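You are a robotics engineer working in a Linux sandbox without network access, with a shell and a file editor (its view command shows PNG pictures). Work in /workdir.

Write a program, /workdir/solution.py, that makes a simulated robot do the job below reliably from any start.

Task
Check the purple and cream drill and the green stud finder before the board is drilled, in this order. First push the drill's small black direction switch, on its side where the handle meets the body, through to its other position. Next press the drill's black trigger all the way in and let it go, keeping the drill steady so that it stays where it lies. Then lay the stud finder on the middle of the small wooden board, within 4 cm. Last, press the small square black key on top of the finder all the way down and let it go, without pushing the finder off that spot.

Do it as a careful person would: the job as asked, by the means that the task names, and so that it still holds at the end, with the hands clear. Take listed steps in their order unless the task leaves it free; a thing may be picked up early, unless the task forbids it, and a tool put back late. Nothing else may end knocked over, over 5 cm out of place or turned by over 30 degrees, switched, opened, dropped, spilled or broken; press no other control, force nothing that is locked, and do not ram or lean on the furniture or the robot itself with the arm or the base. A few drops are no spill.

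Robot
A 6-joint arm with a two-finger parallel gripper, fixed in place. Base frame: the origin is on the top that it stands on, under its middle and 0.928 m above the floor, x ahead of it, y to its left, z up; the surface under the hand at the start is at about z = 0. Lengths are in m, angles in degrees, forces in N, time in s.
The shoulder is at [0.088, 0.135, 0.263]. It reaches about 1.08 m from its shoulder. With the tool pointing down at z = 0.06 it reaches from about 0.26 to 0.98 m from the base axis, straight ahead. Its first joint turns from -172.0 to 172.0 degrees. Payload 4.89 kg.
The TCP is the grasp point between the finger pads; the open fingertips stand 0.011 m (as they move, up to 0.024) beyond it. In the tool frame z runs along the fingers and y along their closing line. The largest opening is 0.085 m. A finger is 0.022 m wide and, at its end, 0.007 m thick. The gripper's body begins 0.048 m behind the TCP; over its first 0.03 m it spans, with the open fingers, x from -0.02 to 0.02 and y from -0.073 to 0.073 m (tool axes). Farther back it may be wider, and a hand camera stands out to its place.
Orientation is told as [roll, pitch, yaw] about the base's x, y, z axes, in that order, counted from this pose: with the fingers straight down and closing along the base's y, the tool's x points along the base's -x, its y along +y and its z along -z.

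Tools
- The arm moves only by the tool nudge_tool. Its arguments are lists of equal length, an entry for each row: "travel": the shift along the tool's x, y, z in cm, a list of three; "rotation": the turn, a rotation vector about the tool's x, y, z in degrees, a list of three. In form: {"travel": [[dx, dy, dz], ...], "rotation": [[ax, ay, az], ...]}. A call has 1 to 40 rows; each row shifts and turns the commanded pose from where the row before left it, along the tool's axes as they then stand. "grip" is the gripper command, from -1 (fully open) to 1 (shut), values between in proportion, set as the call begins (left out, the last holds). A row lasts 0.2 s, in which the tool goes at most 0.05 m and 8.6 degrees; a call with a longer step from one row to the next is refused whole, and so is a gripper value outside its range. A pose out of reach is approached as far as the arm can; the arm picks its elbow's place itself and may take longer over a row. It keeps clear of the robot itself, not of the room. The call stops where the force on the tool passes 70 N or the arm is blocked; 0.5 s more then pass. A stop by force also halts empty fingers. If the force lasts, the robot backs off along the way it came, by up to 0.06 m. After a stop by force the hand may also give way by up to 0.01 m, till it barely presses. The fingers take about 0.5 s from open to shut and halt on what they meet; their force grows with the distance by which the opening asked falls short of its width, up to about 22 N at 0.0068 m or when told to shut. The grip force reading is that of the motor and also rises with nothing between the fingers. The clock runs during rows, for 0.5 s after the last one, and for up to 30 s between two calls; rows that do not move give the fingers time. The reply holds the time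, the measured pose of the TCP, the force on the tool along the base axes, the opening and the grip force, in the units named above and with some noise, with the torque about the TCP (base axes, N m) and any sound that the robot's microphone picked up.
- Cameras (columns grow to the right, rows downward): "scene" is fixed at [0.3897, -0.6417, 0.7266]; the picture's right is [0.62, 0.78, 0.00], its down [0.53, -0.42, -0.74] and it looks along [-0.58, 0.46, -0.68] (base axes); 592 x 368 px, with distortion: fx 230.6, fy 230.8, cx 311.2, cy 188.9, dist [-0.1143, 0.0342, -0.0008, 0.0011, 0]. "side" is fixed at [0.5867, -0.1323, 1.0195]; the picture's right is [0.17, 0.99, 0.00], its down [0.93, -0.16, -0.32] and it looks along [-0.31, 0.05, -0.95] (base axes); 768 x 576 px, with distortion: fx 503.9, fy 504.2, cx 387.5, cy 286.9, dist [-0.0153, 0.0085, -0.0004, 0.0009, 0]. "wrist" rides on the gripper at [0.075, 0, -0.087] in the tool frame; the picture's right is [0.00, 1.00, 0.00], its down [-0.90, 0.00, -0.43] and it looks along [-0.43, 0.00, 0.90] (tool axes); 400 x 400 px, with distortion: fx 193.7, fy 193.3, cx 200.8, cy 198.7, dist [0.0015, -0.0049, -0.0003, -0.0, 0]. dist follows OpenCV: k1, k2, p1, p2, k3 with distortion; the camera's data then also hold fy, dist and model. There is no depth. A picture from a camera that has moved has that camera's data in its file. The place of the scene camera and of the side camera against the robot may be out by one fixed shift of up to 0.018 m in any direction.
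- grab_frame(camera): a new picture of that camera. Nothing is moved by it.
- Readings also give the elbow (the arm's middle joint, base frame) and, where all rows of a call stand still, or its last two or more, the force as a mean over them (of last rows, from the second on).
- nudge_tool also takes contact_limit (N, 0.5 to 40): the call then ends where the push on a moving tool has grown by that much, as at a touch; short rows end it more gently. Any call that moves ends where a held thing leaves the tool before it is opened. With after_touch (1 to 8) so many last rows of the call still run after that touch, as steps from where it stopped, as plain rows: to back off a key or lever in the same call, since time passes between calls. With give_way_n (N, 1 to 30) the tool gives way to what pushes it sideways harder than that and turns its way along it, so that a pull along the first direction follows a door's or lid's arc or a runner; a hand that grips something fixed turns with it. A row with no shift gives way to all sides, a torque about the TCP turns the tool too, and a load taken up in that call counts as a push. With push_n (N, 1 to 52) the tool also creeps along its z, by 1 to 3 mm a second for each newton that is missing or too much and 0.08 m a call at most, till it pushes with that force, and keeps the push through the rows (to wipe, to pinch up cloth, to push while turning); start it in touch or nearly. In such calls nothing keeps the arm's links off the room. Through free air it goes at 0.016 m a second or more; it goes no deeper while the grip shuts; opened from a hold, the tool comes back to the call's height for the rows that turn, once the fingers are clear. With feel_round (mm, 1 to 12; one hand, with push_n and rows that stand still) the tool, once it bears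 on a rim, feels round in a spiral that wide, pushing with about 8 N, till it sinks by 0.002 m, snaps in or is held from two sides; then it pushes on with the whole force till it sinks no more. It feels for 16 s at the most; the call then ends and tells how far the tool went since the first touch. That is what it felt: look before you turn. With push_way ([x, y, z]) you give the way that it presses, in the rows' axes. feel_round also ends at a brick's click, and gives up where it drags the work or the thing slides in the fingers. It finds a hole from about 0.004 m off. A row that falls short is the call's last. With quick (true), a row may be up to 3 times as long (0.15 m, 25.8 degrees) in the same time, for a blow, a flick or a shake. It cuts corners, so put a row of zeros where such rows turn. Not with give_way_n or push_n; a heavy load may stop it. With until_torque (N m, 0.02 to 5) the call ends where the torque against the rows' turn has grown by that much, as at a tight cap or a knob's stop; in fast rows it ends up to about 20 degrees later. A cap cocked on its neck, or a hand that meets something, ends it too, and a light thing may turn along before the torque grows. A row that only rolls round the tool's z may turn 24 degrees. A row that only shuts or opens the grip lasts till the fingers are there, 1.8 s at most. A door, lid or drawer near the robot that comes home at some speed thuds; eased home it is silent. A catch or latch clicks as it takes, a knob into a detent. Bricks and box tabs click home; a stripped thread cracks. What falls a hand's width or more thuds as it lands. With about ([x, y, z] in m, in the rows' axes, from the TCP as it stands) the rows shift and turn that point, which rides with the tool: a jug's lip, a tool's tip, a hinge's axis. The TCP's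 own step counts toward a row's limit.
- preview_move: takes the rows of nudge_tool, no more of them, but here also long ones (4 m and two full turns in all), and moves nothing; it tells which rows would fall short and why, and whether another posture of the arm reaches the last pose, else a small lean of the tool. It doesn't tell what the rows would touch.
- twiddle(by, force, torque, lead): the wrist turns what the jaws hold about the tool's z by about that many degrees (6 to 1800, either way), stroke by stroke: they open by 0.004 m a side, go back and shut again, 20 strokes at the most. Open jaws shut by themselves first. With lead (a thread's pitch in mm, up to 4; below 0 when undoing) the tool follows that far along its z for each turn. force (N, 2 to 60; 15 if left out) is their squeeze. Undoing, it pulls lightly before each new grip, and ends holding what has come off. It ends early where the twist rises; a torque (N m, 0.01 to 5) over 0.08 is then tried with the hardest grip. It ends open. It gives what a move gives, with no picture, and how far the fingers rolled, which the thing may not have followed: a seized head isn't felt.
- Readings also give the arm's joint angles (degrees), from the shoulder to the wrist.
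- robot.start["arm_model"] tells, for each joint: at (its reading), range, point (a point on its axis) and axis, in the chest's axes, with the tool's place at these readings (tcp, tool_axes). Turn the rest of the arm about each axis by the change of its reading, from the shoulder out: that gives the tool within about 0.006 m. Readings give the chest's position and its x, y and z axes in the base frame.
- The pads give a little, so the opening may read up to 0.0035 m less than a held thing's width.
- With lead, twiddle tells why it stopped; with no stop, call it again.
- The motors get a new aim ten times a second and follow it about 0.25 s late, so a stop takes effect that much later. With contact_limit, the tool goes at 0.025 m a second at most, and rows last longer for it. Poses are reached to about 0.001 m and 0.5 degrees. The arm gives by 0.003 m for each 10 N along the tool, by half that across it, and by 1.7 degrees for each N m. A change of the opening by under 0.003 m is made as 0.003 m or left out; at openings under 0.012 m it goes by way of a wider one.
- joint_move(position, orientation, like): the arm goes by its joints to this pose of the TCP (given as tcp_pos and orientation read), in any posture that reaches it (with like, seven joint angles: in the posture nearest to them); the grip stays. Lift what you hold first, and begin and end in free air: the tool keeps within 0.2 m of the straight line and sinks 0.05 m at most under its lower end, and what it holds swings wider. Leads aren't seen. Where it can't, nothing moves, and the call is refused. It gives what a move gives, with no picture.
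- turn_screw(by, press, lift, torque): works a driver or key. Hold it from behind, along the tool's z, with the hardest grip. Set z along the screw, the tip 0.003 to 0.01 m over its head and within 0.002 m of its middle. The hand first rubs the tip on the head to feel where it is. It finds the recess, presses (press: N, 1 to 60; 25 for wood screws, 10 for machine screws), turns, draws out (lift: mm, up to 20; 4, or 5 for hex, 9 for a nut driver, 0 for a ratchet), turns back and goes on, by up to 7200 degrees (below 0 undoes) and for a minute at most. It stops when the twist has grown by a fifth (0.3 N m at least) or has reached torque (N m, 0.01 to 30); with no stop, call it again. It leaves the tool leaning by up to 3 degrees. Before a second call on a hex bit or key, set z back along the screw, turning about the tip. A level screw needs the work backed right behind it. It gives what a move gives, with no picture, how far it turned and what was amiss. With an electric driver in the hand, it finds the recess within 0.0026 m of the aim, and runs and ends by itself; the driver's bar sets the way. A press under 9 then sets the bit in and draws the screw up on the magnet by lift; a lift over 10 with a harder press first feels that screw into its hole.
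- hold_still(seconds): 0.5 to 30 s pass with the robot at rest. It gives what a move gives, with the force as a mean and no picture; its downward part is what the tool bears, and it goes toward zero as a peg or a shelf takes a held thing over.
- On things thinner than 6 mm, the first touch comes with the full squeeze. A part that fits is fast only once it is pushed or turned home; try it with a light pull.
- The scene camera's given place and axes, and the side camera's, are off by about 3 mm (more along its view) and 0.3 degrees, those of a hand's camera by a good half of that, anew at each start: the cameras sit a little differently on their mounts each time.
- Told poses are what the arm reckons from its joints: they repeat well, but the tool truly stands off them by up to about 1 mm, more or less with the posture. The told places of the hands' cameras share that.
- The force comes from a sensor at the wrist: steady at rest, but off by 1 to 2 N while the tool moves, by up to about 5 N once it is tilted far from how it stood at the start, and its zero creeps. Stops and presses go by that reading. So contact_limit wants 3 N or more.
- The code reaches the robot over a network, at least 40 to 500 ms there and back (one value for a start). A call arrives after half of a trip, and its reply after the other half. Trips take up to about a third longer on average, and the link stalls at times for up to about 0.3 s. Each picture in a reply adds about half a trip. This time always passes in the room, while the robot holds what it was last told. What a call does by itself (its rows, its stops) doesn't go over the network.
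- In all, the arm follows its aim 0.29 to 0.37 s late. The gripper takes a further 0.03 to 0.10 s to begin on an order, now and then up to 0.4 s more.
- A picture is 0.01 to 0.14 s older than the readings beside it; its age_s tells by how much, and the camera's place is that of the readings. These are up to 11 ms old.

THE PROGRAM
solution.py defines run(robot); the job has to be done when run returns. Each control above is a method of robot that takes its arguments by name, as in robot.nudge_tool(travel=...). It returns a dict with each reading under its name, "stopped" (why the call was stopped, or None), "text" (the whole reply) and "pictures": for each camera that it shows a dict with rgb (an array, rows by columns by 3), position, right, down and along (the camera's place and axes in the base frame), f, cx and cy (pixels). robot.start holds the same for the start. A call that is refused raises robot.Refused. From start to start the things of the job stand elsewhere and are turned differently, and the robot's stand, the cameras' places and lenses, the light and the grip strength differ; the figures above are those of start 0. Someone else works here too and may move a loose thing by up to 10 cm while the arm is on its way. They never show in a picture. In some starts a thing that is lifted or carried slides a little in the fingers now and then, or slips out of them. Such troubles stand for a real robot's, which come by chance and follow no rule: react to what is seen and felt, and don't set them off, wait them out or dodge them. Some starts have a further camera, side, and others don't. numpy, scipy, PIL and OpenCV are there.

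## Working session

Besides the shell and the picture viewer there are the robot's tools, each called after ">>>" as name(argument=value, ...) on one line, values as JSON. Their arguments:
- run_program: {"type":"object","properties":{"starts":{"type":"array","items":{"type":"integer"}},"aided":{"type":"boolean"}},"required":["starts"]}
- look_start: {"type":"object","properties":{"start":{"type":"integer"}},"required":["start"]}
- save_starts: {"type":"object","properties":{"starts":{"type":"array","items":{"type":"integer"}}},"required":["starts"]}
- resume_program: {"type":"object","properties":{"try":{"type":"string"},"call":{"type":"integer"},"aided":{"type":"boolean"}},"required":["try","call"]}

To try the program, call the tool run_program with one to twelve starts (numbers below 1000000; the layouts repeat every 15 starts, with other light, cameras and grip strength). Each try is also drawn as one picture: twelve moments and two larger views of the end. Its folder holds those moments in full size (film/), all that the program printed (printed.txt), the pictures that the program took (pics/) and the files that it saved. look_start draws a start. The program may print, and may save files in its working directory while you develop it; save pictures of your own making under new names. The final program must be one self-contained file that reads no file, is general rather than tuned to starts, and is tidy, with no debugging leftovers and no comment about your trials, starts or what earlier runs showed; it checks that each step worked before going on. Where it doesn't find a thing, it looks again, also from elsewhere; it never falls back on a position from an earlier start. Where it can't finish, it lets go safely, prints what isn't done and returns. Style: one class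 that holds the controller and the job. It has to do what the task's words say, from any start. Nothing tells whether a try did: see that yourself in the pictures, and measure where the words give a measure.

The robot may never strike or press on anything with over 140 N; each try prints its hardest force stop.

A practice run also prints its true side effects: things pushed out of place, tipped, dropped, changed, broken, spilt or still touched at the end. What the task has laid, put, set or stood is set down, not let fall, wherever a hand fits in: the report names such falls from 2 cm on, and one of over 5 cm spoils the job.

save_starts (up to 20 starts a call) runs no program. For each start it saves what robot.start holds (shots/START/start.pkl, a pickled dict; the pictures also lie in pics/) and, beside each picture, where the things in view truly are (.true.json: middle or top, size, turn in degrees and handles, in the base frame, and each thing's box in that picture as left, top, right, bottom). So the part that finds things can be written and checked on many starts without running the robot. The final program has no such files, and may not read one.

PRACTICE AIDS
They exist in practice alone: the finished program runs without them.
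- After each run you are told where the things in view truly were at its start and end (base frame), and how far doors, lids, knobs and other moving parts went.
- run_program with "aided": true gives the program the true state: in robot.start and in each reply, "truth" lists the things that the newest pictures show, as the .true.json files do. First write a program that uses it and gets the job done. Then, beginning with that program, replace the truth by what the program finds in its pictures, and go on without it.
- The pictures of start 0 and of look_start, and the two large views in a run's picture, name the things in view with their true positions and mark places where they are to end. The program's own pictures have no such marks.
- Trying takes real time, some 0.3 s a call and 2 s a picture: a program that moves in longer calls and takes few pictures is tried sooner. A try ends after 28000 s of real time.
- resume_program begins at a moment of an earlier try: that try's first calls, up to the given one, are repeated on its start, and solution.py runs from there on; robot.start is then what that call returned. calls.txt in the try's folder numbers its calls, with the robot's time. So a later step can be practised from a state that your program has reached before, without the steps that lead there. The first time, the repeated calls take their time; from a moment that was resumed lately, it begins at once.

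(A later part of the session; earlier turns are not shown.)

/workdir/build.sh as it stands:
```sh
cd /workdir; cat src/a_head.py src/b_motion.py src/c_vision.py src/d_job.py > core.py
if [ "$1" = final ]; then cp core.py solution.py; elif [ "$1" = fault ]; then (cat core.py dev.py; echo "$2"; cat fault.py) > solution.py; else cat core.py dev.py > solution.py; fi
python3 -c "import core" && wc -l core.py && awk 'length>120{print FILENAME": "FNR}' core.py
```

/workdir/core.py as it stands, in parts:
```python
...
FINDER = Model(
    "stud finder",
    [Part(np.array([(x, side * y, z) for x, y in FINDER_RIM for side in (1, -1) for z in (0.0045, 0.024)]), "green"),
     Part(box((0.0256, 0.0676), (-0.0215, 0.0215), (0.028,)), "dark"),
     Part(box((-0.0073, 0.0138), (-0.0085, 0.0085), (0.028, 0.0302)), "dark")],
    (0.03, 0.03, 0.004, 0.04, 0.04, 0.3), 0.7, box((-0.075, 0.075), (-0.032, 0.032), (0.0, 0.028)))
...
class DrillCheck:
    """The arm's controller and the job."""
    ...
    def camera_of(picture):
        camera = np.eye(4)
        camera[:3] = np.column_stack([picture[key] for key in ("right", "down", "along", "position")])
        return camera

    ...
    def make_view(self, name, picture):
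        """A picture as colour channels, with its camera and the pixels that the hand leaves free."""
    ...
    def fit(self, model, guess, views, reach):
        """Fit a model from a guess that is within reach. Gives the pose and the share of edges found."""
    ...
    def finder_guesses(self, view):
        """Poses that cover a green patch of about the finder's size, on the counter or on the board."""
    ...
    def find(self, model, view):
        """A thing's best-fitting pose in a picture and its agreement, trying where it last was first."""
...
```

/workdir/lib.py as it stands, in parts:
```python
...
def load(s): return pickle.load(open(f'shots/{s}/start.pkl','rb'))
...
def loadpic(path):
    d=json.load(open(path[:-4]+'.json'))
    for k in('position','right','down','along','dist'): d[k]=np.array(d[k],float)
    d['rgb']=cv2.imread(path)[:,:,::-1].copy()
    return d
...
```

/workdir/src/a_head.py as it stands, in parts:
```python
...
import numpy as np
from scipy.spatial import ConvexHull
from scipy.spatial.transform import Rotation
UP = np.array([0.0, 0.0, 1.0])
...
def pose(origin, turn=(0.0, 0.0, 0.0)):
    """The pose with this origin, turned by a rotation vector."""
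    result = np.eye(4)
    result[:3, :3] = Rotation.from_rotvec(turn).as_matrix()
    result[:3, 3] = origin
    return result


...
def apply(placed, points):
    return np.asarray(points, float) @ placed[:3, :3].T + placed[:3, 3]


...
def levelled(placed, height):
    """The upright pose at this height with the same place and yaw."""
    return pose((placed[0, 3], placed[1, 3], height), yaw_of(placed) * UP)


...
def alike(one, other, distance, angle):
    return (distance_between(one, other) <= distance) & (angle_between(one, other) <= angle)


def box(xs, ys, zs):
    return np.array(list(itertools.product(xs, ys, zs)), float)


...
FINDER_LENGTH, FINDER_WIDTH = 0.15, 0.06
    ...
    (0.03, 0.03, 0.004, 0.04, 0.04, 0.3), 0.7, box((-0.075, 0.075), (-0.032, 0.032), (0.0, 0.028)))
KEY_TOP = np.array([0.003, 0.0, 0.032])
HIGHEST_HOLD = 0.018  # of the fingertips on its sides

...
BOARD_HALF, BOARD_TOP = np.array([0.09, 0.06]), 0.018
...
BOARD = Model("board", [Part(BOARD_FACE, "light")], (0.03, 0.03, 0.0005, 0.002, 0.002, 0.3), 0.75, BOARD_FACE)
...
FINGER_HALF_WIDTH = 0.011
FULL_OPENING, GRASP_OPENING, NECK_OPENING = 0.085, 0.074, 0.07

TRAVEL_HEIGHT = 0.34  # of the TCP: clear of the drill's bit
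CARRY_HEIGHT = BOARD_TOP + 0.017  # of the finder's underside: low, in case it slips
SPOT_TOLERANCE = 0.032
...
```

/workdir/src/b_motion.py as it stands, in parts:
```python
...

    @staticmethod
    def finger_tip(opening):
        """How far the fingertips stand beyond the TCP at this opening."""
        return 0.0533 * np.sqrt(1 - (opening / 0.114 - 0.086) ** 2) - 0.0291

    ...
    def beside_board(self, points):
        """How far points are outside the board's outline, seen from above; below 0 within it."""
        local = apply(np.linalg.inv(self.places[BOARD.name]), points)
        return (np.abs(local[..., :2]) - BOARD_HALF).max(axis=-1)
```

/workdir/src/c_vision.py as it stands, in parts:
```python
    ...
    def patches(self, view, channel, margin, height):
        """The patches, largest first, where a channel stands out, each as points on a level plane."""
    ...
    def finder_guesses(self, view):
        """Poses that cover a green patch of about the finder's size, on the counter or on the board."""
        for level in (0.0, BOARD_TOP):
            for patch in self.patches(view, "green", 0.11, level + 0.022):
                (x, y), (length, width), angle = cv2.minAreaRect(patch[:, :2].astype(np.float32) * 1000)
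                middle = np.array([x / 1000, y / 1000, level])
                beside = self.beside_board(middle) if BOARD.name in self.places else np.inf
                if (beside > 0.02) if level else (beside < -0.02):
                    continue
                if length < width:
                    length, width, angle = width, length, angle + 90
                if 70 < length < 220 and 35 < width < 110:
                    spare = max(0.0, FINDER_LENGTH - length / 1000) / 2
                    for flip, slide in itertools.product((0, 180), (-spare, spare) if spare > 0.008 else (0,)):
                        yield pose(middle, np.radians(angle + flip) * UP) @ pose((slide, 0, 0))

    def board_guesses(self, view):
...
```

>>> run_program(starts=[16,18,21,22,24,26])

```text
start 16: the program ran to its end; ended at 189 s after 139 calls; force stops 0; side effects: none; picture: runs/012_start16/film.png
truly, at the start (base frame, m): cordless drill trigger middle [0.301, -0.213, 0.1], slid to -0.0 (shut 0.0, open 0.008); stud finder middle [0.53, -0.405, 0.014], turned 63.0 degrees; stain sample board middle [0.685, -0.256, 0.009], turned 62.0 degrees; stud finder key middle [0.531, -0.402, 0.029], slid to -0.0 (shut 0.0, open 0.003); cordless drill battery middle [0.384, -0.126, 0.055], turned 137.0 degrees; cordless drill chuck middle [0.276, -0.24, 0.173], turned to -0.0 degrees (shut 0.0, open 360.0)
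truly, at the end (base frame, m): cordless drill direction switch middle [0.287, -0.234, 0.087], slid to -0.004 (shut -0.004, open 0.004); cordless drill trigger middle [0.301, -0.213, 0.1], slid to -0.0 (shut 0.0, open 0.008); stud finder middle [0.68, -0.249, 0.032], turned -162.0 degrees; stain sample board middle [0.689, -0.256, 0.009], turned 63.0 degrees; stud finder key middle [0.677, -0.25, 0.047], slid to -0.0 (shut 0.0, open 0.003); cordless drill battery middle [0.384, -0.126, 0.055], turned 137.0 degrees; cordless drill chuck middle [0.276, -0.24, 0.173], turned to -17520.3 degrees (shut 0.0, open 360.0)
truly, parts that move: cordless drill trigger slides from 0 (shut) to 8 (open) mm: -0 at the start, -0 to 8 on the way, -0 at the end; stud finder key slides from 0 (shut) to 3 (open) mm: -0 at the start, -0 to 3 on the way, -0 at the end; cordless drill chuck turns from 0 (shut) to 360 (open) degrees: -0 at the start, -17520.3 to -0 on the way, -17520.3 at the end; cordless drill direction switch slides from -4 (shut) to 4 (open) mm: 4 at the start, -4 to 4 on the way, -4 at the end; phone side key slides from 0 (shut) to 1 (open) mm: -0 at the start, -0 to -0 on the way, -0 at the end
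FAULT drop 0.128
Setback while trying to lay the stud finder on the middle of the board: the stud finder has slipped from its hold.
The hand could not withdraw: the arm fell short of its goal.
All four steps are done.

start 18: the program ran to its end; ended at 343 s after 248 calls; force stops 0; side effects: none; picture: runs/012_start18/film.png
truly, at the start (base frame, m): cordless drill direction switch middle [0.281, -0.228, 0.087], slid to 0.004 (shut -0.004, open 0.004); cordless drill trigger middle [0.301, -0.213, 0.1], slid to -0.0 (shut 0.0, open 0.008); stud finder middle [0.441, -0.452, 0.014], turned -86.0 degrees; stain sample board middle [0.678, -0.236, 0.009], turned -15.0 degrees; stud finder key middle [0.441, -0.455, 0.029], slid to -0.0 (shut 0.0, open 0.003); cordless drill chuck middle [0.276, -0.24, 0.173], turned to -0.0 degrees (shut 0.0, open 360.0); cordless drill middle [0.308, -0.205, 0.067], turned 137.0 degrees; cordless drill battery middle [0.384, -0.126, 0.055], turned 137.0 degrees
truly, at the end (base frame, m): cordless drill direction switch middle [0.287, -0.234, 0.087], slid to -0.004 (shut -0.004, open 0.004); cordless drill trigger middle [0.301, -0.213, 0.1], slid to -0.0 (shut 0.0, open 0.008); stud finder middle [0.623, -0.29, 0.023], turned -8.0 degrees; stain sample board middle [0.691, -0.211, 0.009], turned -10.0 degrees; stud finder key middle [0.625, -0.295, 0.037], slid to -0.0 (shut 0.0, open 0.003); cordless drill chuck middle [0.276, -0.24, 0.173], turned to -16948.3 degrees (shut 0.0, open 360.0); cordless drill battery middle [0.384, -0.126, 0.055], turned 137.0 degrees; cordless drill middle [0.308, -0.205, 0.067], turned 137.0 degrees
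truly, parts that move: cordless drill direction switch slides from -4 (shut) to 4 (open) mm: 4 at the start, -4 to 4 on the way, -4 at the end; cordless drill trigger slides from 0 (shut) to 8 (open) mm: -0 at the start, -0 to 8 on the way, -0 at the end; stud finder key slides from 0 (shut) to 3 (open) mm: -0 at the start, -0 to -0 on the way, -0 at the end; cordless drill chuck turns from 0 (shut) to 360 (open) degrees: -0 at the start, -16948.3 to -0 on the way, -16948.3 at the end; phone side key slides from 0 (shut) to 1 (open) mm: -0 at the start, -0 to -0 on the way, -0 at the end
FAULT drop 0.096
Setback while trying to lay the stud finder on the middle of the board: the stud finder has slipped from its hold.
The hand could not withdraw: the move was stopped: stopped in row 3: the held thing left the tool; the commanded pose is now the measured one.
Setback while trying to lay the stud finder on the middle of the board: the stud finder doesn't show where it was.
Setback while trying to lay the stud finder on the middle of the board: the stud finder doesn't show where it was.
Setback while trying to lay the stud finder on the middle of the board: the stud finder doesn't show where it was.
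Setback while trying to lay the stud finder on the middle of the board: the stud finder doesn't show where it was.
Setback while trying to lay the stud finder on the middle of the board: the stud finder doesn't show where it was.
Setback while trying to lay the stud finder on the middle of the board: the stud finder doesn't show where it was.
Setback while trying to lay the stud finder on the middle of the board: the stud finder doesn't show where it was.
Setback while trying to lay the stud finder on the middle of the board: the stud finder doesn't show where it was.
Setback while trying to lay the stud finder on the middle of the board: the stud finder doesn't show where it was.
Setback while trying to lay the stud finder on the middle of the board: the stud finder doesn't show where it was.
Setback while trying to lay the stud finder on the middle of the board: the stud finder doesn't show where it was.
Setback while trying to lay the stud finder on the middle of the board: the stud finder doesn't show where it was.
Setback while trying to lay the stud finder on the middle of the board: the stud finder doesn't show where it was.
Not done: lay the stud finder on the middle of the board; press the stud finder's key.

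start 21: the program ran to its end; ended at 231 s after 138 calls; force stops 0; side effects: none; picture: runs/012_start21/film.png
truly, at the start (base frame, m): cordless drill trigger middle [0.301, -0.213, 0.1], slid to -0.0 (shut 0.0, open 0.008); stud finder middle [0.488, -0.293, 0.014], turned 131.0 degrees; stain sample board middle [0.726, -0.27, 0.009], turned -140.0 degrees; stud finder key middle [0.486, -0.29, 0.029], slid to -0.0 (shut 0.0, open 0.003); cordless drill chuck middle [0.276, -0.24, 0.173], turned to -0.0 degrees (shut 0.0, open 360.0); cordless drill middle [0.308, -0.206, 0.067], turned 137.0 degrees
truly, at the end (base frame, m): cordless drill trigger middle [0.301, -0.214, 0.1], slid to -0.0 (shut 0.0, open 0.008); stud finder middle [0.72, -0.262, 0.032], turned 175.0 degrees; stain sample board middle [0.729, -0.269, 0.009], turned -140.0 degrees; stud finder key middle [0.717, -0.261, 0.047], slid to -0.0 (shut 0.0, open 0.003)
truly, parts that move: cordless drill trigger slides from 0 (shut) to 8 (open) mm: -0 at the start, -0 to 8 on the way, -0 at the end; stud finder key slides from 0 (shut) to 3 (open) mm: -0 at the start, -0 to 3 on the way, -0 at the end; cordless drill chuck turns from 0 (shut) to 360 (open) degrees: -0 at the start, -20085.1 to -0 on the way, -20085.1 at the end; cordless drill direction switch slides from -4 (shut) to 4 (open) mm: 4 at the start, -4 to 4 on the way, -4 at the end; phone side key slides from 0 (shut) to 1 (open) mm: -0 at the start, -0 to -0 on the way, -0 at the end
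FAULT drop 0.119
Setback while trying to lay the stud finder on the middle of the board: the stud finder has been moved.
Setback while trying to lay the stud finder on the middle of the board: the stud finder has slipped from its hold.
All four steps are done.

start 22: the program ran to its end; ended at 184 s after 125 calls; force stops 0; side effects: none; picture: runs/012_start22/film.png
truly, at the start (base frame, m): cordless drill direction switch middle [0.281, -0.229, 0.087], slid to 0.004 (shut -0.004, open 0.004); cordless drill trigger middle [0.301, -0.213, 0.1], slid to -0.0 (shut 0.0, open 0.008); stud finder middle [0.433, -0.532, 0.014], turned -46.0 degrees; stain sample board middle [0.516, -0.308, 0.009], turned 157.0 degrees; stud finder key middle [0.435, -0.534, 0.029], slid to -0.0 (shut 0.0, open 0.003); cordless drill chuck middle [0.276, -0.24, 0.173], turned to -0.0 degrees (shut 0.0, open 360.0); cordless drill middle [0.308, -0.206, 0.067], turned 137.0 degrees
truly, at the end (base frame, m): cordless drill direction switch middle [0.287, -0.234, 0.087], slid to -0.004 (shut -0.004, open 0.004); cordless drill trigger middle [0.301, -0.214, 0.1], slid to -0.0 (shut 0.0, open 0.008); stud finder middle [0.515, -0.308, 0.032], turned 7.0 degrees; stain sample board middle [0.517, -0.308, 0.009], turned 158.0 degrees; stud finder key middle [0.518, -0.307, 0.047], slid to -0.0 (shut 0.0, open 0.003); cordless drill chuck middle [0.276, -0.24, 0.173], turned to -17827.9 degrees (shut 0.0, open 360.0); cordless drill middle [0.308, -0.206, 0.067], turned 137.0 degrees; cordless drill battery middle [0.384, -0.126, 0.055], turned 137.0 degrees
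truly, parts that move: cordless drill direction switch slides from -4 (shut) to 4 (open) mm: 4 at the start, -4 to 4 on the way, -4 at the end; cordless drill trigger slides from 0 (shut) to 8 (open) mm: -0 at the start, -0 to 8 on the way, -0 at the end; stud finder key slides from 0 (shut) to 3 (open) mm: -0 at the start, -0 to 3 on the way, -0 at the end; cordless drill chuck turns from 0 (shut) to 360 (open) degrees: -0 at the start, -17827.9 to -0 on the way, -17827.9 at the end; phone side key slides from 0 (shut) to 1 (open) mm: -0 at the start, -0 to -0 on the way, -0 at the end
FAULT drop 0.088
Setback while trying to lay the stud finder on the middle of the board: the stud finder has slipped from its hold.
All four steps are done.

start 24: the program ran to its end; ended at 193 s after 130 calls; force stops 0; side effects: none; picture: runs/012_start24/film.png
truly, at the start (base frame, m): cordless drill direction switch middle [0.281, -0.228, 0.087], slid to 0.004 (shut -0.004, open 0.004); cordless drill trigger middle [0.301, -0.213, 0.1], slid to -0.0 (shut 0.0, open 0.008); stud finder middle [0.338, -0.392, 0.014], turned 53.0 degrees; stain sample board middle [0.528, -0.193, 0.009], turned 49.0 degrees; stud finder key middle [0.34, -0.389, 0.029], slid to -0.0 (shut 0.0, open 0.003); cordless drill battery middle [0.384, -0.126, 0.055], turned 137.0 degrees; cordless drill chuck middle [0.276, -0.24, 0.173], turned to -0.0 degrees (shut 0.0, open 360.0); cordless drill middle [0.308, -0.205, 0.067], turned 137.0 degrees; phone middle [0.332, 0.105, 0.006], turned -65.0 degrees
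truly, at the end (base frame, m): cordless drill direction switch middle [0.287, -0.234, 0.087], slid to -0.004 (shut -0.004, open 0.004); cordless drill trigger middle [0.301, -0.213, 0.1], slid to -0.0 (shut 0.0, open 0.008); stud finder middle [0.517, -0.188, 0.032], turned -160.0 degrees; stain sample board middle [0.528, -0.193, 0.009], turned 49.0 degrees; stud finder key middle [0.514, -0.189, 0.047], slid to -0.0 (shut 0.0, open 0.003); cordless drill chuck middle [0.276, -0.24, 0.173], turned to -17722.3 degrees (shut 0.0, open 360.0); cordless drill battery middle [0.384, -0.126, 0.055], turned 137.0 degrees; cordless drill middle [0.308, -0.206, 0.067], turned 137.0 degrees
truly, parts that move: cordless drill direction switch slides from -4 (shut) to 4 (open) mm: 4 at the start, -4 to 4 on the way, -4 at the end; cordless drill trigger slides from 0 (shut) to 8 (open) mm: -0 at the start, -0 to 8 on the way, -0 at the end; stud finder key slides from 0 (shut) to 3 (open) mm: -0 at the start, -0 to 3 on the way, -0 at the end; cordless drill chuck turns from 0 (shut) to 360 (open) degrees: -0 at the start, -17722.3 to -0 on the way, -17722.3 at the end; phone side key slides from 0 (shut) to 1 (open) mm: -0 at the start, -0 to -0 on the way, -0 at the end
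FAULT drop 0.105
Setback while trying to lay the stud finder on the middle of the board: the stud finder has slipped from its hold.
All four steps are done.

start 26: the program ran to its end; ended at 173 s after 127 calls; force stops 0; side effects: none; picture: runs/012_start26/film.png
truly, at the start (base frame, m): cordless drill direction switch middle [0.281, -0.228, 0.087], slid to 0.004 (shut -0.004, open 0.004); cordless drill trigger middle [0.301, -0.213, 0.1], slid to -0.0 (shut 0.0, open 0.008); stud finder middle [0.422, -0.44, 0.014], turned -41.0 degrees; stain sample board middle [0.484, -0.261, 0.009], turned -99.0 degrees; stud finder key middle [0.424, -0.442, 0.029], slid to -0.0 (shut 0.0, open 0.003); cordless drill battery middle [0.384, -0.126, 0.055], turned 137.0 degrees; cordless drill chuck middle [0.276, -0.24, 0.173], turned to -0.0 degrees (shut 0.0, open 360.0); cordless drill middle [0.308, -0.205, 0.067], turned 137.0 degrees
truly, at the end (base frame, m): cordless drill direction switch middle [0.287, -0.234, 0.087], slid to -0.004 (shut -0.004, open 0.004); cordless drill trigger middle [0.301, -0.213, 0.1], slid to -0.0 (shut 0.0, open 0.008); stud finder middle [0.49, -0.267, 0.032], turned -40.0 degrees; stain sample board middle [0.485, -0.259, 0.009], turned -99.0 degrees; stud finder key middle [0.492, -0.269, 0.047], slid to -0.0 (shut 0.0, open 0.003); cordless drill chuck middle [0.276, -0.24, 0.173], turned to -15970.5 degrees (shut 0.0, open 360.0); cordless drill battery middle [0.384, -0.126, 0.055], turned 137.0 degrees; cordless drill middle [0.308, -0.206, 0.067], turned 137.0 degrees
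truly, parts that move: cordless drill direction switch slides from -4 (shut) to 4 (open) mm: 4 at the start, -4 to 4 on the way, -4 at the end; cordless drill trigger slides from 0 (shut) to 8 (open) mm: -0 at the start, -0 to 8 on the way, -0 at the end; stud finder key slides from 0 (shut) to 3 (open) mm: -0 at the start, -0 to 3 on the way, -0 at the end; cordless drill chuck turns from 0 (shut) to 360 (open) degrees: -0 at the start, -15970.5 to -0 on the way, -15970.5 at the end; phone side key slides from 0 (shut) to 1 (open) mm: -0 at the start, -0 to -0 on the way, -0 at the end
FAULT drop 0.097
Setback while trying to lay the stud finder on the middle of the board: the move was stopped: stopped in row 2: the force on the tool changed by as much as was asked; the commanded pose now lies on the row's line, as far along as the tool got.
All four steps are done.
```

```bash
cd /workdir && for s in 16 18; do echo "== $s"; awk '/DROP/{f=1} f{print; n++} n>'$([ $s = 16 ] && echo 16 || echo 48)'{exit}' runs/012_start$s/log.txt | cut -c1-230; done; ls runs/012_start18/pics | tail -5
```

```text
== 16
DROP at (0.5824 -0.3140 0.0350 y72.6 t0.2)
t94.6 n2 {} (0.5863 -0.3028 0.0583 y72.6 t0.5) e0.6 F [-0.6, -0.4, -1.6] w0.0612 J7 64.9  
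t95.7 n1 {'grip': -0.6941176470588233} (0.5863 -0.3028 0.0584 y72.6 t0.4) e0.1 F [-0.2, -0.4, 0.0] w0.0720 J7 64.9  
t98.0 n1 {'grip': 1} (0.5869 -0.3035 0.0692 y72.4 t0.8) e10.8 F [-0.4, 0.3, 0.8] w0.0000 J7 64.9 click stopped in row 1: the held thing left the tool; the commanded pose is now the measured one
t99.7 n5 {} (0.6338 -0.2727 0.0697 y92.0 t0.5) e11.5 F [-5.3, -5.4, 26.4] w0.0000 J7 50.6  
WITHDRAW the stud finder has slipped from its hold
t102.2 n8 {} (0.6337 -0.2708 0.3279 y92.1 t0.1) e12.2 F [0.1, -0.6, -1.0] w0.0000 J7 50.5  
t103.2 n1 {} (0.6335 -0.2709 0.3400 y92.1 t0.1) e0.2 F [-0.3, -0.1, -0.8] w0.0000 J7 50.5  
t104.5 n1 {'grip': -1.0} (0.6335 -0.2709 0.3398 y92.1 t0.1) e0.2 F [0.0, 0.1, -0.7] w0.0852 J7 50.5  
   route 13 to (0.3968 -0.1782 0.3800 y155.8 t22.0) over -0.040 gap 0.135
t107.9 n13 {} (0.3971 -0.1786 0.3807 y156.0 t22.2) e0.8 F [-0.2, -0.1, 0.6] w0.0852 J7 -30.7  
   find stud finder (0.5723 -0.2845 0.0000 y68.3 t0.0) 0.81 cam z 0.43
   find stud finder (0.5762 -0.2848 0.0000 y71.6 t0.0) 0.81 cam z 0.57
   route 5 to (0.3040 -0.2967 0.3800 y135.7 t17.9) over 0.036 gap 0.106
t109.5 n2 {} (0.3391 -0.2176 0.3805 y147.7 t20.1) e0.5 F [-0.2, 0.3, 0.7] w0.0852 J7 -35.3  
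t114.0 n3 {'contact_limit': 8} (0.3042 -0.2966 0.3807 y135.6 t18.1) e0.7 F [-0.1, 0.9, 0.7] w0.0852 J7 -32.0  
   find stud finder (0.5732 -0.2825 0.0000 y69.0 t0.0) 0.74 cam z 0.44
== 18
DROP at (0.5982 -0.2806 0.0348 y-11.0 t0.1)
t91.2 n4 {} (0.5866 -0.2779 0.0588 y169.0 t0.2) e0.5 F [-0.2, -0.2, -1.4] w0.0588 J7 -29.9  
t92.4 n1 {'grip': -0.6941176470588233} (0.5867 -0.2780 0.0588 y169.0 t0.3) e0.1 F [0.0, 0.3, 0.1] w0.0720 J7 -29.8  
t93.7 n1 {'grip': 1} (0.5875 -0.2802 0.0657 y169.0 t0.8) e7.3 F [-2.0, -0.5, 14.6] w0.0120 J7 -29.7 click 
t95.0 n3 {} (0.6106 -0.2689 0.0658 y177.0 t0.8) e8.2 F [-11.9, -8.1, 31.0] w0.0096 J7 -35.5  
WITHDRAW the stud finder has slipped from its hold
t96.3 n8 {} (0.6112 -0.2650 0.1301 y177.7 t0.6) e209.9 F [-0.5, 0.0, -0.8] w0.0000 J7 -36.2  stopped in row 3: the held thing left the tool; the commanded pose is now the measured one
t98.1 n5 {} (0.6149 -0.2632 0.1209 y177.7 t0.6) e0.7 F [-0.6, 0.3, 0.3] w0.0000 J7 -35.9  
t100.2 n7 {} (0.6141 -0.2625 0.3403 y177.7 t0.6) e1.1 F [-0.2, 0.3, -0.2] w0.0000 J7 -35.9  
t101.5 n1 {'grip': -1.0} (0.6142 -0.2626 0.3400 y177.7 t0.6) e0.3 F [0.2, 0.1, -0.5] w0.0852 J7 -35.9  
   route 7 to (0.3988 -0.1728 0.3800 y156.6 t21.9) over -0.020 gap 0.137
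t103.7 n7 {} (0.3983 -0.1732 0.3800 y156.7 t22.1) e0.6 F [-0.8, 0.0, 0.6] w0.0852 J7 -30.5  
   find stud finder (0.6140 -0.2865 0.0180 y-9.1 t0.0) 0.77 cam z 0.43
   find stud finder (0.6202 -0.2786 0.0180 y-7.8 t0.0) 0.61 cam z 0.57
   route 5 to (0.3176 -0.2963 0.3800 y137.0 t21.7) over 0.006 gap 0.120
t105.8 n4 {} (0.3444 -0.2763 0.3797 y139.7 t21.4) e0.6 F [-0.6, 0.2, 1.0] w0.0852 J7 -29.1  
t107.9 n1 {'contact_limit': 8} (0.3182 -0.2959 0.3794 y136.8 t21.9) e1.0 F [-0.2, 0.2, 0.9] w0.0852 J7 -31.6  
   find stud finder (0.6259 -0.2907 0.0000 y-8.1 t0.0) 0.75 cam z 0.43
t109.1 n1 {'grip': -1.0} (0.3182 -0.2959 0.3794 y136.8 t21.9) e0.0 F [-0.4, 0.3, 1.0] w0.0852 J7 -31.6  
   route 6 to (0.4106 -0.1436 0.3800 y160.7 t22.0) over -0.025 gap 0.119
t111.1 n6 {} (0.4105 -0.1440 0.3799 y160.7 t21.9) e0.4 F [0.3, -0.4, 0.3] w0.0852 J7 -29.8  
   find board (0.6866 -0.2117 -0.0000 y170.0 t0.0) 1.00 cam z 0.43
   grasp (-0.0120 0.0000 0.0368 y180.0 t0.0)
   route 8 to (0.6140 -0.2890 0.3400 y171.9 t0.0) over 0.017 gap 0.170
t114.0 n6 {} (0.5775 -0.2379 0.3504 y169.9 t4.3) e0.9 F [-0.6, 0.7, 0.2] w0.0852 J7 -29.1  
t117.2 n2 {'contact_limit': 8} (0.6137 -0.2886 0.3403 y171.9 t0.1) e0.6 F [-0.4, 0.0, 0.0] w0.0852 J7 -31.8  
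t118.3 n1 {'grip': -0.7411764705882351} (0.6136 -0.2886 0.3403 y171.9 t0.2) e0.1 F [0.0, 0.2, 0.3] w0.0740 J7 -31.8  
t120.1 n5 {} (0.6141 -0.2888 0.1969 y171.9 t0.1) e0.3 F [-0.2, 0.2, 0.3] w0.0740 J7 -31.8  
   find stud finder (0.6206 -0.2892 0.0093 y-9.1 t3.0) 0.61 cam z 0.28
WITHDRAW the stud finder doesn't show where it was
t122.1 n5 {} (0.6140 -0.2887 0.3393 y171.9 t0.0) e0.7 F [-0.6, 0.5, 0.0] w0.0740 J7 -31.8  
t123.2 n1 {'grip': -1.0} (0.6138 -0.2886 0.3394 y171.9 t0.0) e0.2 F [-0.4, 0.7, -0.5] w0.0852 J7 -31.8  
   route 8 to (0.3945 -0.1832 0.3800 y155.1 t22.0) over -0.012 gap 0.133
t125.3 n1 {'contact_limit': 8} (0.5992 -0.2623 0.3505 y171.9 t0.0) e1.0 F [0.0, -0.4, 0.2] w0.0852 J7 -30.7  
t127.6 n7 {} (0.3945 -0.1839 0.3812 y155.2 t21.6) e1.4 F [0.0, -0.2, 0.7] w0.0852 J7 -30.3  
   find stud finder (0.6250 -0.2914 0.0000 y-8.5 t0.0) 0.73 cam z 0.43
t128.8 n1 {'grip': -1.0} (0.3944 -0.1840 0.3812 y155.1 t21.7) e0.1 F [0.0, 0.0, 0.7] w0.0852 J7 -30.4  
   route 2 to (0.4157 -0.1282 0.3800 y162.9 t22.0) over -0.043 gap 0.146
t129.9 n2 {} (0.4155 -0.1279 0.3801 y163.1 t22.1) e0.4 F [-0.5, -0.2, 0.5] w0.0852 J7 -29.5  
   find board (0.6879 -0.2108 -0.0000 y170.0 t0.0) 1.00 cam z 0.43
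   grasp (-0.0120 0.0000 0.0368 y180.0 t0.0)
   route 8 to (0.6131 -0.2896 0.3400 y171.5 t0.0) over 0.016 gap 0.175
t132.2 n6 {} (0.5743 -0.2359 0.3521 y169.3 t5.4) e1.3 F [-0.2, -0.2, 0.5] w0.0852 J7 -28.8  
t135.6 n2 {'contact_limit': 8} (0.6130 -0.2892 0.3403 y171.4 t0.2) e0.5 F [0.2, 0.3, 0.0] w0.0852 J7 -31.3  
t136.7 n1 {'grip': -0.7411764705882351} (0.6131 -0.2892 0.3402 y171.4 t0.2) e0.1 F [0.1, 0.6, 0.0] w0.0740 J7 -31.3  
t138.4 n5 {} (0.6131 -0.2906 0.1970 y171.4 t0.2) e1.0 F [0.0, 0.3, 0.8] w0.0740 J7 -31.4  
   find stud finder (0.6205 -0.2897 0.0091 y-9.2 t3.1) 0.61 cam z 0.28
WITHDRAW the stud finder doesn't show where it was
t140.4 n5 {} (0.6128 -0.2903 0.3410 y171.4 t0.3) e1.1 F [-0.1, 0.3, 0.1] w0.0740 J7 -31.4  
276_wrist.png
279_wrist.json
279_wrist.png
284_wrist.json
284_wrist.png
```

View /workdir/runs/012_start18/film.png

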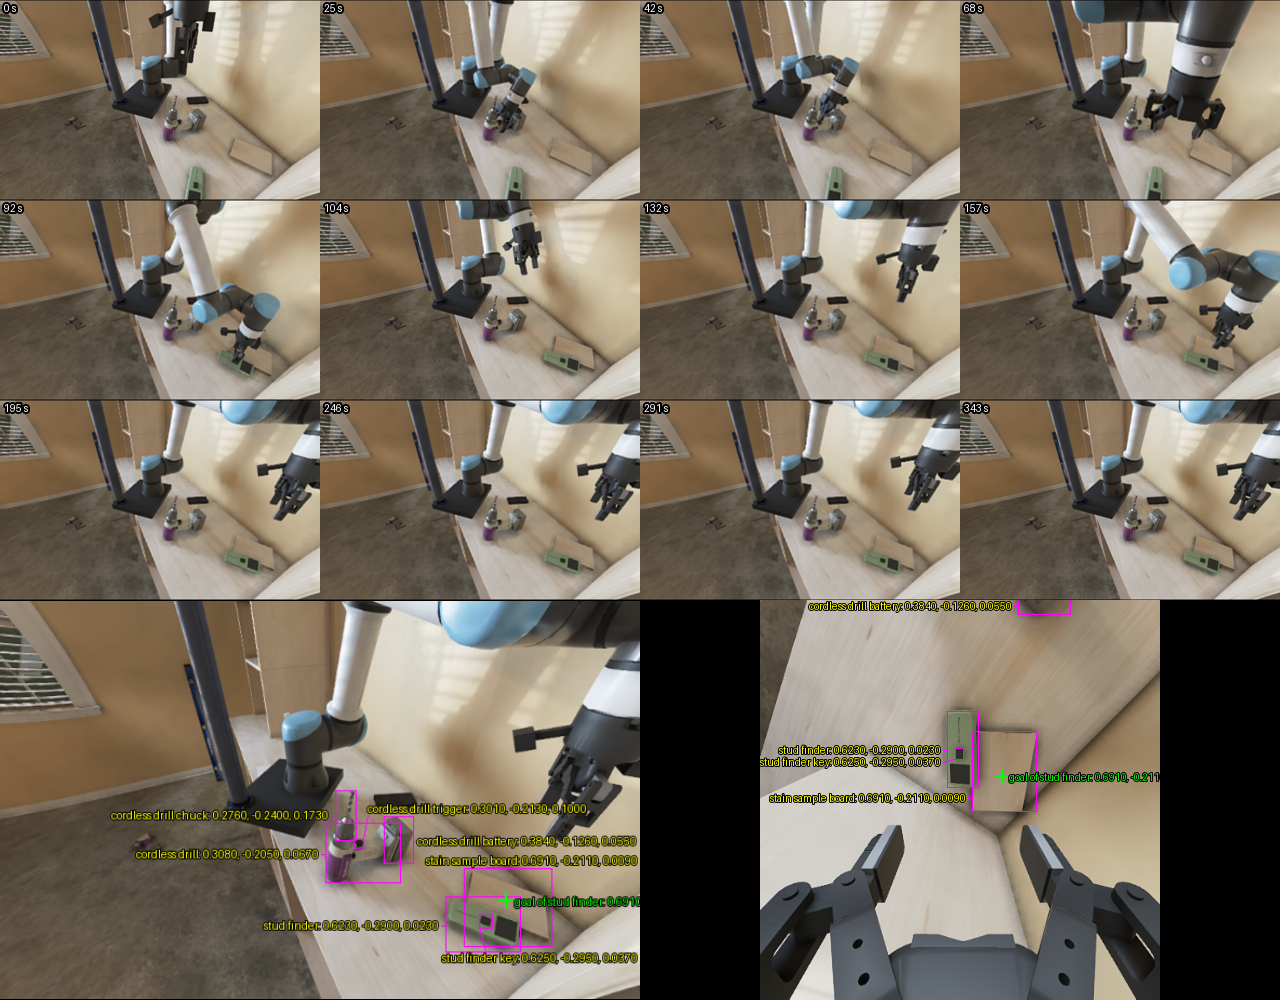

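```bash
cd /workdir && cp -r src old/src_v1 && python3 - <<'E'
def sub(p, a, b):
    s=open(p).read(); assert s.count(a)==1, (p, a, s.count(a)); open(p,'w').write(s.replace(a,b))
A,B,C,D=['src/'+n for n in ('a_head.py','b_motion.py','c_vision.py','d_job.py')]
sub(A,'from scipy.spatial import ConvexHull','from scipy.optimize import linprog\nfrom scipy.spatial import ConvexHull')
sub(A,'''KEY_TOP = np.array([0.003, 0.0, 0.032])
''','''FINDER_SOLE = box(np.linspace(-0.072, 0.072, 37), np.linspace(-0.027, 0.027, 19), (0.0,))
KEY_TOP = np.array([0.003, 0.0, 0.032])
''')
sub(A,'''FULL_OPENING, GRASP_OPENING, NECK_OPENING = 0.085, 0.074, 0.07
''','''FULL_OPENING, GRASP_OPENING, NECK_OPENING = 0.085, 0.074, 0.07
HOLD_OPENING = 0.046  # gives the full squeeze on the finder, yet never shuts on its key
''')
sub(A,'''CARRY_HEIGHT = BOARD_TOP + 0.017  # of the finder's underside: low, in case it slips''','''CARRY_HEIGHT = 0.044  # of the finder's underside: well over the board, and no harmful fall''')
sub(C,'''        """Poses that cover a green patch of about the finder's size, on the counter or on the board."""
        for level in (0.0, BOARD_TOP):
            for patch in self.patches(view, "green", 0.11, level + 0.022):
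                (x, y), (length, width), angle = cv2.minAreaRect(patch[:, :2].astype(np.float32) * 1000)
                middle = np.array([x / 1000, y / 1000, level])
                beside = self.beside_board(middle) if BOARD.name in self.places else np.inf
                if (beside > 0.02) if level else (beside < -0.02):
                    continue
                if length < width:
                    length, width, angle = width, length, angle + 90
                if 70 < length < 220 and 35 < width < 110:
                    spare = max(0.0, FINDER_LENGTH - length / 1000) / 2
                    for flip, slide in itertools.product((0, 180), (-spare, spare) if spare > 0.008 else (0,)):
                        yield pose(middle, np.radians(angle + flip) * UP) @ pose((slide, 0, 0))
''','''        """Resting poses that cover a green patch of about the finder's size."""
        for patch in self.patches(view, "green", 0.11, 0.025):
            (x, y), (length, width), angle = cv2.minAreaRect(patch[:, :2].astype(np.float32) * 1000)
            if length < width:
                length, width, angle = width, length, angle + 90
            if 70 < length < 220 and 35 < width < 110:
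                spare = max(0.0, FINDER_LENGTH - length / 1000) / 2
                for flip, slide in itertools.product((0, 180), (-spare, spare) if spare > 0.008 else (0,)):
                    flat = pose((x / 1000, y / 1000, 0), np.radians(angle + flip) * UP) @ pose((slide, 0, 0))
                    tried = []
                    for aside in (0, -0.007, 0.007):
                        guess = self.settled(flat @ pose((0, aside, 0)))
                        if not any(alike(guess, other, 0.016, 5) for other in tried):
                            tried.append(guess)
                    yield from tried
''')
sub(C,'''    @staticmethod
    def at_rest(finder):
        """The finder's pose, set flat on the counter or the board if it is nearly so."""
''','''    def settled(self, finder):
        """The pose in which the finder rests at this place: on the counter, on the board, or leaning on it."""
        flat = levelled(finder, 0.0)
        if BOARD.name not in self.places:
            return flat
        ground = BOARD_TOP * (self.beside_board(apply(flat, FINDER_SOLE)) < 0)
        slope_x, slope_y, height = linprog(UP, -(FINDER_SOLE + UP), -ground, bounds=(None, None)).x
        return flat @ pose(height * UP, (np.arctan(slope_y), -np.arctan(slope_x), 0))

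    @staticmethod
    def at_rest(finder):
        """The finder's pose, set flat on the counter or the board if it is nearly so."""
''')
E
sh build.sh; sed -n 1,80p lib.py; ls runs/012_start18/pics | sed -n 30,70p | tr '\n' ' '
```

```text
934 core.py
import cv2,numpy as np,json,glob,pickle
def load(s): return pickle.load(open(f'shots/{s}/start.pkl','rb'))
def truth(s):
    T={}
    for f in glob.glob(f'shots/{s}/pics/*.true.json'):
        for t in json.load(open(f))['things']: T[t['name']]=t
    return T
def loadpic(path):
    d=json.load(open(path[:-4]+'.json'))
    for k in('position','right','down','along','dist'): d[k]=np.array(d[k],float)
    d['rgb']=cv2.imread(path)[:,:,::-1].copy()
    return d
def project(p,X):
    X=np.asarray(X,float)-p['position']
    z=X@p['along']; z=np.where(z>1e-3,z,np.nan)
    x=X@p['right']/z; y=X@p['down']/z
    k1,k2,p1,p2,k3=p['dist']; r=x*x+y*y
    g=1+k1*r+k2*r*r+k3*r**3
    xd=x*g+2*p1*x*y+p2*(r+2*x*x); yd=y*g+p1*(r+2*y*y)+2*p2*x*y
    return np.stack([p['cx']+p['f']*xd,p['cy']+p['fy']*yd],-1)
def ray(p,uv):
    K=np.array([[p['f'],0,p['cx']],[0,p['fy'],p['cy']],[0,0,1]])
    n=cv2.undistortPoints(np.asarray(uv,float).reshape(-1,1,2),K,p['dist']).reshape(-1,2)
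    d=n[:,:1]*p['right']+n[:,1:]*p['down']+p['along']
    return d/np.linalg.norm(d,axis=1,keepdims=True)
def onz(p,uv,z):
    d=ray(p,uv); return p['position']+d*((z-p['position'][2])/d[:,2:])
def ortho(p,z=0,x0=-0.1,x1=1.0,y0=-0.8,y1=0.4,res=0.002):
    xs=np.arange(x0,x1,res); ys=np.arange(y1,y0,-res)
    X,Y=np.meshgrid(xs,ys)
    uv=np.nan_to_num(project(p,np.stack([X,Y,np.full_like(X,z)],-1)),nan=-1).astype(np.float32)
    return cv2.remap(p['rgb'],uv[...,0],uv[...,1],cv2.INTER_LINEAR)
O=np.array([0.284,-0.231,0]); _a=np.radians(137); ex=np.array([np.cos(_a),np.sin(_a),0]); ez=np.array([0,0,1.]); ey=np.cross(ez,ex)
RD=np.column_stack([ex,ey,ez])
def D(*a): return O+np.array(a if len(a)==3 else a[0])@RD.T
def toD(X): return (np.asarray(X)-O)@RD
def crop(p,X,half=50,k=5,marks=()):
    c=project(p,X); M=np.array([[k,0,k*(half-c[0])],[0,k,k*(half-c[1])]])
    im=cv2.warpAffine(p['rgb'][:,:,::-1].copy(),M,(2*half*k,2*half*k),flags=cv2.INTER_CUBIC)
    for m in marks:
        u=(project(p,m)-c+half)*k
        if np.isfinite(u).all(): cv2.circle(im,(int(u[0]),int(u[1])),2,(0,255,255),-1)
    return im
def plane(p,o,a,b,ra,rb,res=0.0004,grid=0.01):
    A,B=np.meshgrid(np.arange(ra[0],ra[1],res),np.arange(rb[1],rb[0],-res))
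    uv=np.nan_to_num(project(p,o+A[...,None]*a+B[...,None]*b),nan=-1).astype(np.float32)
    im=cv2.remap(p['rgb'][:,:,::-1].copy(),uv[...,0],uv[...,1],cv2.INTER_CUBIC)
    if grid:
        for x in np.arange(np.ceil(ra[0]/grid),ra[1]/grid)*grid:
            for y in np.arange(np.ceil(rb[0]/grid),rb[1]/grid)*grid:
                cv2.circle(im,(int(round((x-ra[0])/res)),int(round((rb[1]-y)/res))),1 if abs(x)+abs(y)>1e-6 else 3,(0,255,255) if min(abs(x),abs(y))>1e-6 else (0,0,255),-1)
    return im
def dataset(pat='runs/005_*'):
    out=[]
    for d in sorted(glob.glob(pat)):
        log=json.load(open(d+'/log.json')); fs=sorted(glob.glob(d+'/pics/*_wrist.png'))[1:]
        assert len(fs)==len(log),(d,len(fs),len(log))
        for l,f in zip(log,fs):
            p=loadpic(f); p.update(tag=l['tag'],truth=l['truth'],opening=l['opening'],tcp=np.array(l['tcp']),R=np.array(l['R']),run=d,file=f); out.append(p)
    return out
def tri(ps,uvs):
    A=np.zeros((3,3));b=np.zeros(3)
    for p,uv in zip(ps,uvs):
        d=ray(p,uv)[0]; M=np.eye(3)-np.outer(d,d); A+=M; b+=M@p['position']
    return np.linalg.solve(A,b)
068_wrist.png 070_wrist.json 070_wrist.png 072_wrist.json 072_wrist.png 076_wrist.json 076_wrist.png 080_wrist.json 080_wrist.png 082_wrist.json 082_wrist.png 088_wrist.json 088_wrist.png 096_wrist.json 096_wrist.png 097_scene.json 097_scene.png 100_wrist.json 100_wrist.png 104_wrist.json 104_wrist.png 110_wrist.json 110_wrist.png 116_wrist.json 116_wrist.png 119_wrist.json 119_wrist.png 125_wrist.json 125_wrist.png 131_wrist.json 131_wrist.png 135_wrist.json 135_wrist.png 141_wrist.json 141_wrist.png 146_wrist.json 146_wrist.png 150_wrist.json 150_wrist.png 156_wrist.json 156_wrist.png 
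```

```bash
cd /workdir && cat > offline.py <<'E'
import numpy as np, glob, time, sys, importlib
from lib import load, loadpic
import core
from core import *
class R:
    Refused=KeyError
    def __init__(s): s.start=load(0)
def make():
    return DrillCheck(R())
def view_of(d, f, opening=0.074):
    p=loadpic(f); name=f[:-4].split('_')[-1]
    if name=='wrist':
        d.tool=d.camera_of(p)@np.linalg.inv(d.told_mount); d.opening=opening
    return d.make_view(name,p)
def P(T):
    if T is None: return 'None'
    r=Rotation.from_matrix(T[:3,:3]).as_euler('xyz',degrees=True)
    return '(%.4f %.4f %.4f roll %.1f pitch %.1f yaw %.1f)'%(*T[:3,3],*r)
E
cat > t11.py <<'E'
from offline import *
d=make()
d.places['board']=pose((0.6879,-0.2108,0),np.radians(170)*UP)
for n in (96,100,104,110,116,119,125,131):
    v=view_of(d,'runs/012_start18/pics/%03d_wrist.png'%n)
    d.places.pop('stud finder',None)
    t=time.time(); T,s=d.find(FINDER,v)
    print(n,'camz %.2f'%v['camera'][2,3],P(T),'%.2f'%s,'%.2fs'%(time.time()-t), T is not None and apply(T,[(0,0,0.014),(0.003,0,0.029)]).round(4).tolist())
    for g in d.finder_guesses(v):
        T,s=d.fit(FINDER,g,[v],0.012); print('     ',P(g),'->',P(T),'%.2f'%s)
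E
python3 t11.py
```

```text
96 camz 0.43 (0.6179 -0.2840 0.0113 roll 18.3 pitch -0.1 yaw -8.6) 0.96 0.09s [[0.6173, -0.2884, 0.0246], [0.6195, -0.2935, 0.0388]]
      (0.6187 -0.2898 0.0090 roll -18.4 pitch 0.0 yaw 172.6) -> (0.6244 -0.2847 0.0108 roll -18.5 pitch 0.8 yaw 174.6) 0.38
      (0.6178 -0.2968 0.0000 roll 0.0 pitch 0.0 yaw 172.6) -> (0.6327 -0.2928 0.0003 roll -0.2 pitch 0.4 yaw 174.6) 0.29
      (0.6187 -0.2898 0.0090 roll 18.4 pitch 0.0 yaw -7.4) -> (0.6179 -0.2840 0.0113 roll 18.3 pitch -0.1 yaw -8.6) 0.96
      (0.6178 -0.2968 0.0000 roll 0.0 pitch 0.0 yaw -7.4) -> (0.6253 -0.2921 0.0008 roll 0.5 pitch -0.6 yaw -8.5) 0.74
100 camz 0.43 (0.6189 -0.2840 0.0113 roll 18.3 pitch -0.3 yaw -8.1) 0.97 0.08s [[0.6182, -0.2884, 0.0246], [0.6204, -0.2934, 0.0388]]
      (0.6215 -0.2903 0.0090 roll -18.4 pitch 0.0 yaw 173.8) -> (0.6219 -0.2842 0.0114 roll -18.3 pitch 1.3 yaw 175.6) 0.39
      (0.6208 -0.2973 0.0000 roll 0.0 pitch 0.0 yaw 173.8) -> (0.6355 -0.2895 0.0005 roll 0.0 pitch 0.5 yaw 175.1) 0.24
      (0.6215 -0.2903 0.0090 roll 18.4 pitch 0.0 yaw -6.2) -> (0.6189 -0.2840 0.0113 roll 18.3 pitch -0.3 yaw -8.1) 0.97
      (0.6208 -0.2973 0.0000 roll 0.0 pitch 0.0 yaw -6.2) -> (0.6263 -0.2907 0.0014 roll 1.4 pitch -0.8 yaw -8.0) 0.75
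104 camz 0.43 (0.6188 -0.2840 0.0108 roll 19.8 pitch -0.5 yaw -8.3) 0.97 0.08s [[0.618, -0.2887, 0.024], [0.6201, -0.2942, 0.0381]]
      (0.6187 -0.2896 0.0000 roll 0.0 pitch 0.0 yaw 172.0) -> (0.6325 -0.2935 0.0005 roll -0.1 pitch 0.5 yaw 175.3) 0.32
      (0.6197 -0.2827 0.0101 roll -20.6 pitch 0.0 yaw 172.0) -> (0.6252 -0.2841 0.0101 roll -20.5 pitch 1.1 yaw 174.4) 0.39
      (0.6187 -0.2896 0.0000 roll 0.0 pitch 0.0 yaw -8.0) -> (0.6254 -0.2928 0.0007 roll 0.6 pitch -0.7 yaw -8.3) 0.70
      (0.6197 -0.2827 0.0101 roll 20.6 pitch 0.0 yaw -8.0) -> (0.6188 -0.2840 0.0108 roll 19.8 pitch -0.5 yaw -8.3) 0.97
110 camz 0.28 (0.6202 -0.2848 0.0132 roll 18.9 pitch -0.5 yaw -7.8) 1.00 0.09s [[0.6194, -0.2893, 0.0265], [0.6216, -0.2945, 0.0407]]
      (0.6244 -0.2911 0.0000 roll 0.0 pitch 0.0 yaw 171.9) -> (0.6278 -0.2928 -0.0003 roll -1.0 pitch -1.1 yaw 167.5) 0.26
      (0.6254 -0.2842 0.0100 roll -18.9 pitch 0.6 yaw 171.8) -> (0.6226 -0.2847 0.0115 roll -18.9 pitch 3.2 yaw 177.4) 0.26
      (0.6244 -0.2911 0.0000 roll 0.0 pitch 0.0 yaw -8.1) -> (0.6195 -0.2893 0.0114 roll 3.0 pitch -0.0 yaw -9.2) 0.59
      (0.6254 -0.2842 0.0100 roll 18.9 pitch -0.6 yaw -8.2) -> (0.6202 -0.2848 0.0132 roll 18.9 pitch -0.5 yaw -7.8) 1.00
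116 camz 0.43 (0.6194 -0.2848 0.0099 roll 18.6 pitch -0.6 yaw -8.6) 0.98 0.08s [[0.6186, -0.2891, 0.0232], [0.6207, -0.2943, 0.0374]]
      (0.6201 -0.2903 0.0000 roll 0.0 pitch 0.0 yaw 172.3) -> (0.6328 -0.2925 0.0002 roll -0.1 pitch 0.2 yaw 174.4) 0.26
      (0.6210 -0.2834 0.0101 roll -18.7 pitch 0.8 yaw 172.1) -> (0.6258 -0.2849 0.0100 roll -18.8 pitch 1.7 yaw 173.6) 0.38
      (0.6201 -0.2903 0.0000 roll 0.0 pitch 0.0 yaw -7.7) -> (0.6257 -0.2924 0.0008 roll 0.5 pitch -0.7 yaw -8.5) 0.74
      (0.6210 -0.2834 0.0101 roll 18.7 pitch -0.8 yaw -7.9) -> (0.6194 -0.2848 0.0099 roll 18.6 pitch -0.6 yaw -8.6) 0.98
119 camz 0.43 (0.6177 -0.2843 0.0116 roll 18.2 pitch 0.2 yaw -8.9) 0.97 0.08s [[0.6171, -0.2887, 0.0249], [0.6194, -0.2938, 0.0392]]
      (0.6190 -0.2905 0.0090 roll -18.4 pitch 0.0 yaw 173.4) -> (0.6238 -0.2849 0.0110 roll -18.5 pitch 0.4 yaw 174.1) 0.39
      (0.6182 -0.2975 0.0000 roll 0.0 pitch 0.0 yaw 173.4) -> (0.6320 -0.2947 0.0004 roll -0.1 pitch 0.2 yaw 175.1) 0.31
      (0.6190 -0.2905 0.0090 roll 18.4 pitch 0.0 yaw -6.6) -> (0.6177 -0.2843 0.0116 roll 18.2 pitch 0.2 yaw -8.9) 0.97
      (0.6182 -0.2975 0.0000 roll 0.0 pitch 0.0 yaw -6.6) -> (0.6257 -0.2936 0.0004 roll 0.6 pitch -0.6 yaw -8.5) 0.74
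125 camz 0.28 (0.6201 -0.2850 0.0131 roll 18.9 pitch -0.6 yaw -7.9) 1.00 0.09s [[0.6194, -0.2895, 0.0263], [0.6215, -0.2947, 0.0405]]
      (0.6242 -0.2906 0.0000 roll 0.0 pitch 0.0 yaw 171.4) -> (0.6261 -0.2938 0.0023 roll -1.4 pitch -1.5 yaw 169.7) 0.32
      (0.6252 -0.2837 0.0101 roll -19.1 pitch 0.5 yaw 171.3) -> (0.6226 -0.2848 0.0112 roll -19.0 pitch 3.3 yaw 177.3) 0.26
      (0.6242 -0.2906 0.0000 roll 0.0 pitch 0.0 yaw -8.6) -> (0.6194 -0.2895 0.0111 roll 2.9 pitch -0.0 yaw -9.4) 0.60
      (0.6252 -0.2837 0.0101 roll 19.1 pitch -0.5 yaw -8.7) -> (0.6201 -0.2850 0.0131 roll 18.9 pitch -0.6 yaw -7.9) 1.00
131 camz 0.43 (0.6181 -0.2842 0.0113 roll 18.3 pitch 0.1 yaw -8.5) 0.98 0.08s [[0.6174, -0.2885, 0.0246], [0.6197, -0.2936, 0.0388]]
      (0.6188 -0.2897 0.0090 roll -18.4 pitch 0.0 yaw 173.2) -> (0.6241 -0.2845 0.0109 roll -18.5 pitch 0.7 yaw 174.7) 0.39
      (0.6180 -0.2967 0.0000 roll 0.0 pitch 0.0 yaw 173.2) -> (0.6330 -0.2924 0.0002 roll -0.1 pitch 0.1 yaw 174.8) 0.27
      (0.6188 -0.2897 0.0090 roll 18.4 pitch 0.0 yaw -6.8) -> (0.6181 -0.2842 0.0113 roll 18.3 pitch 0.1 yaw -8.5) 0.98
      (0.6180 -0.2967 0.0000 roll 0.0 pitch 0.0 yaw -6.8) -> (0.6253 -0.2921 0.0009 roll 0.6 pitch -0.7 yaw -8.3) 0.75
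```

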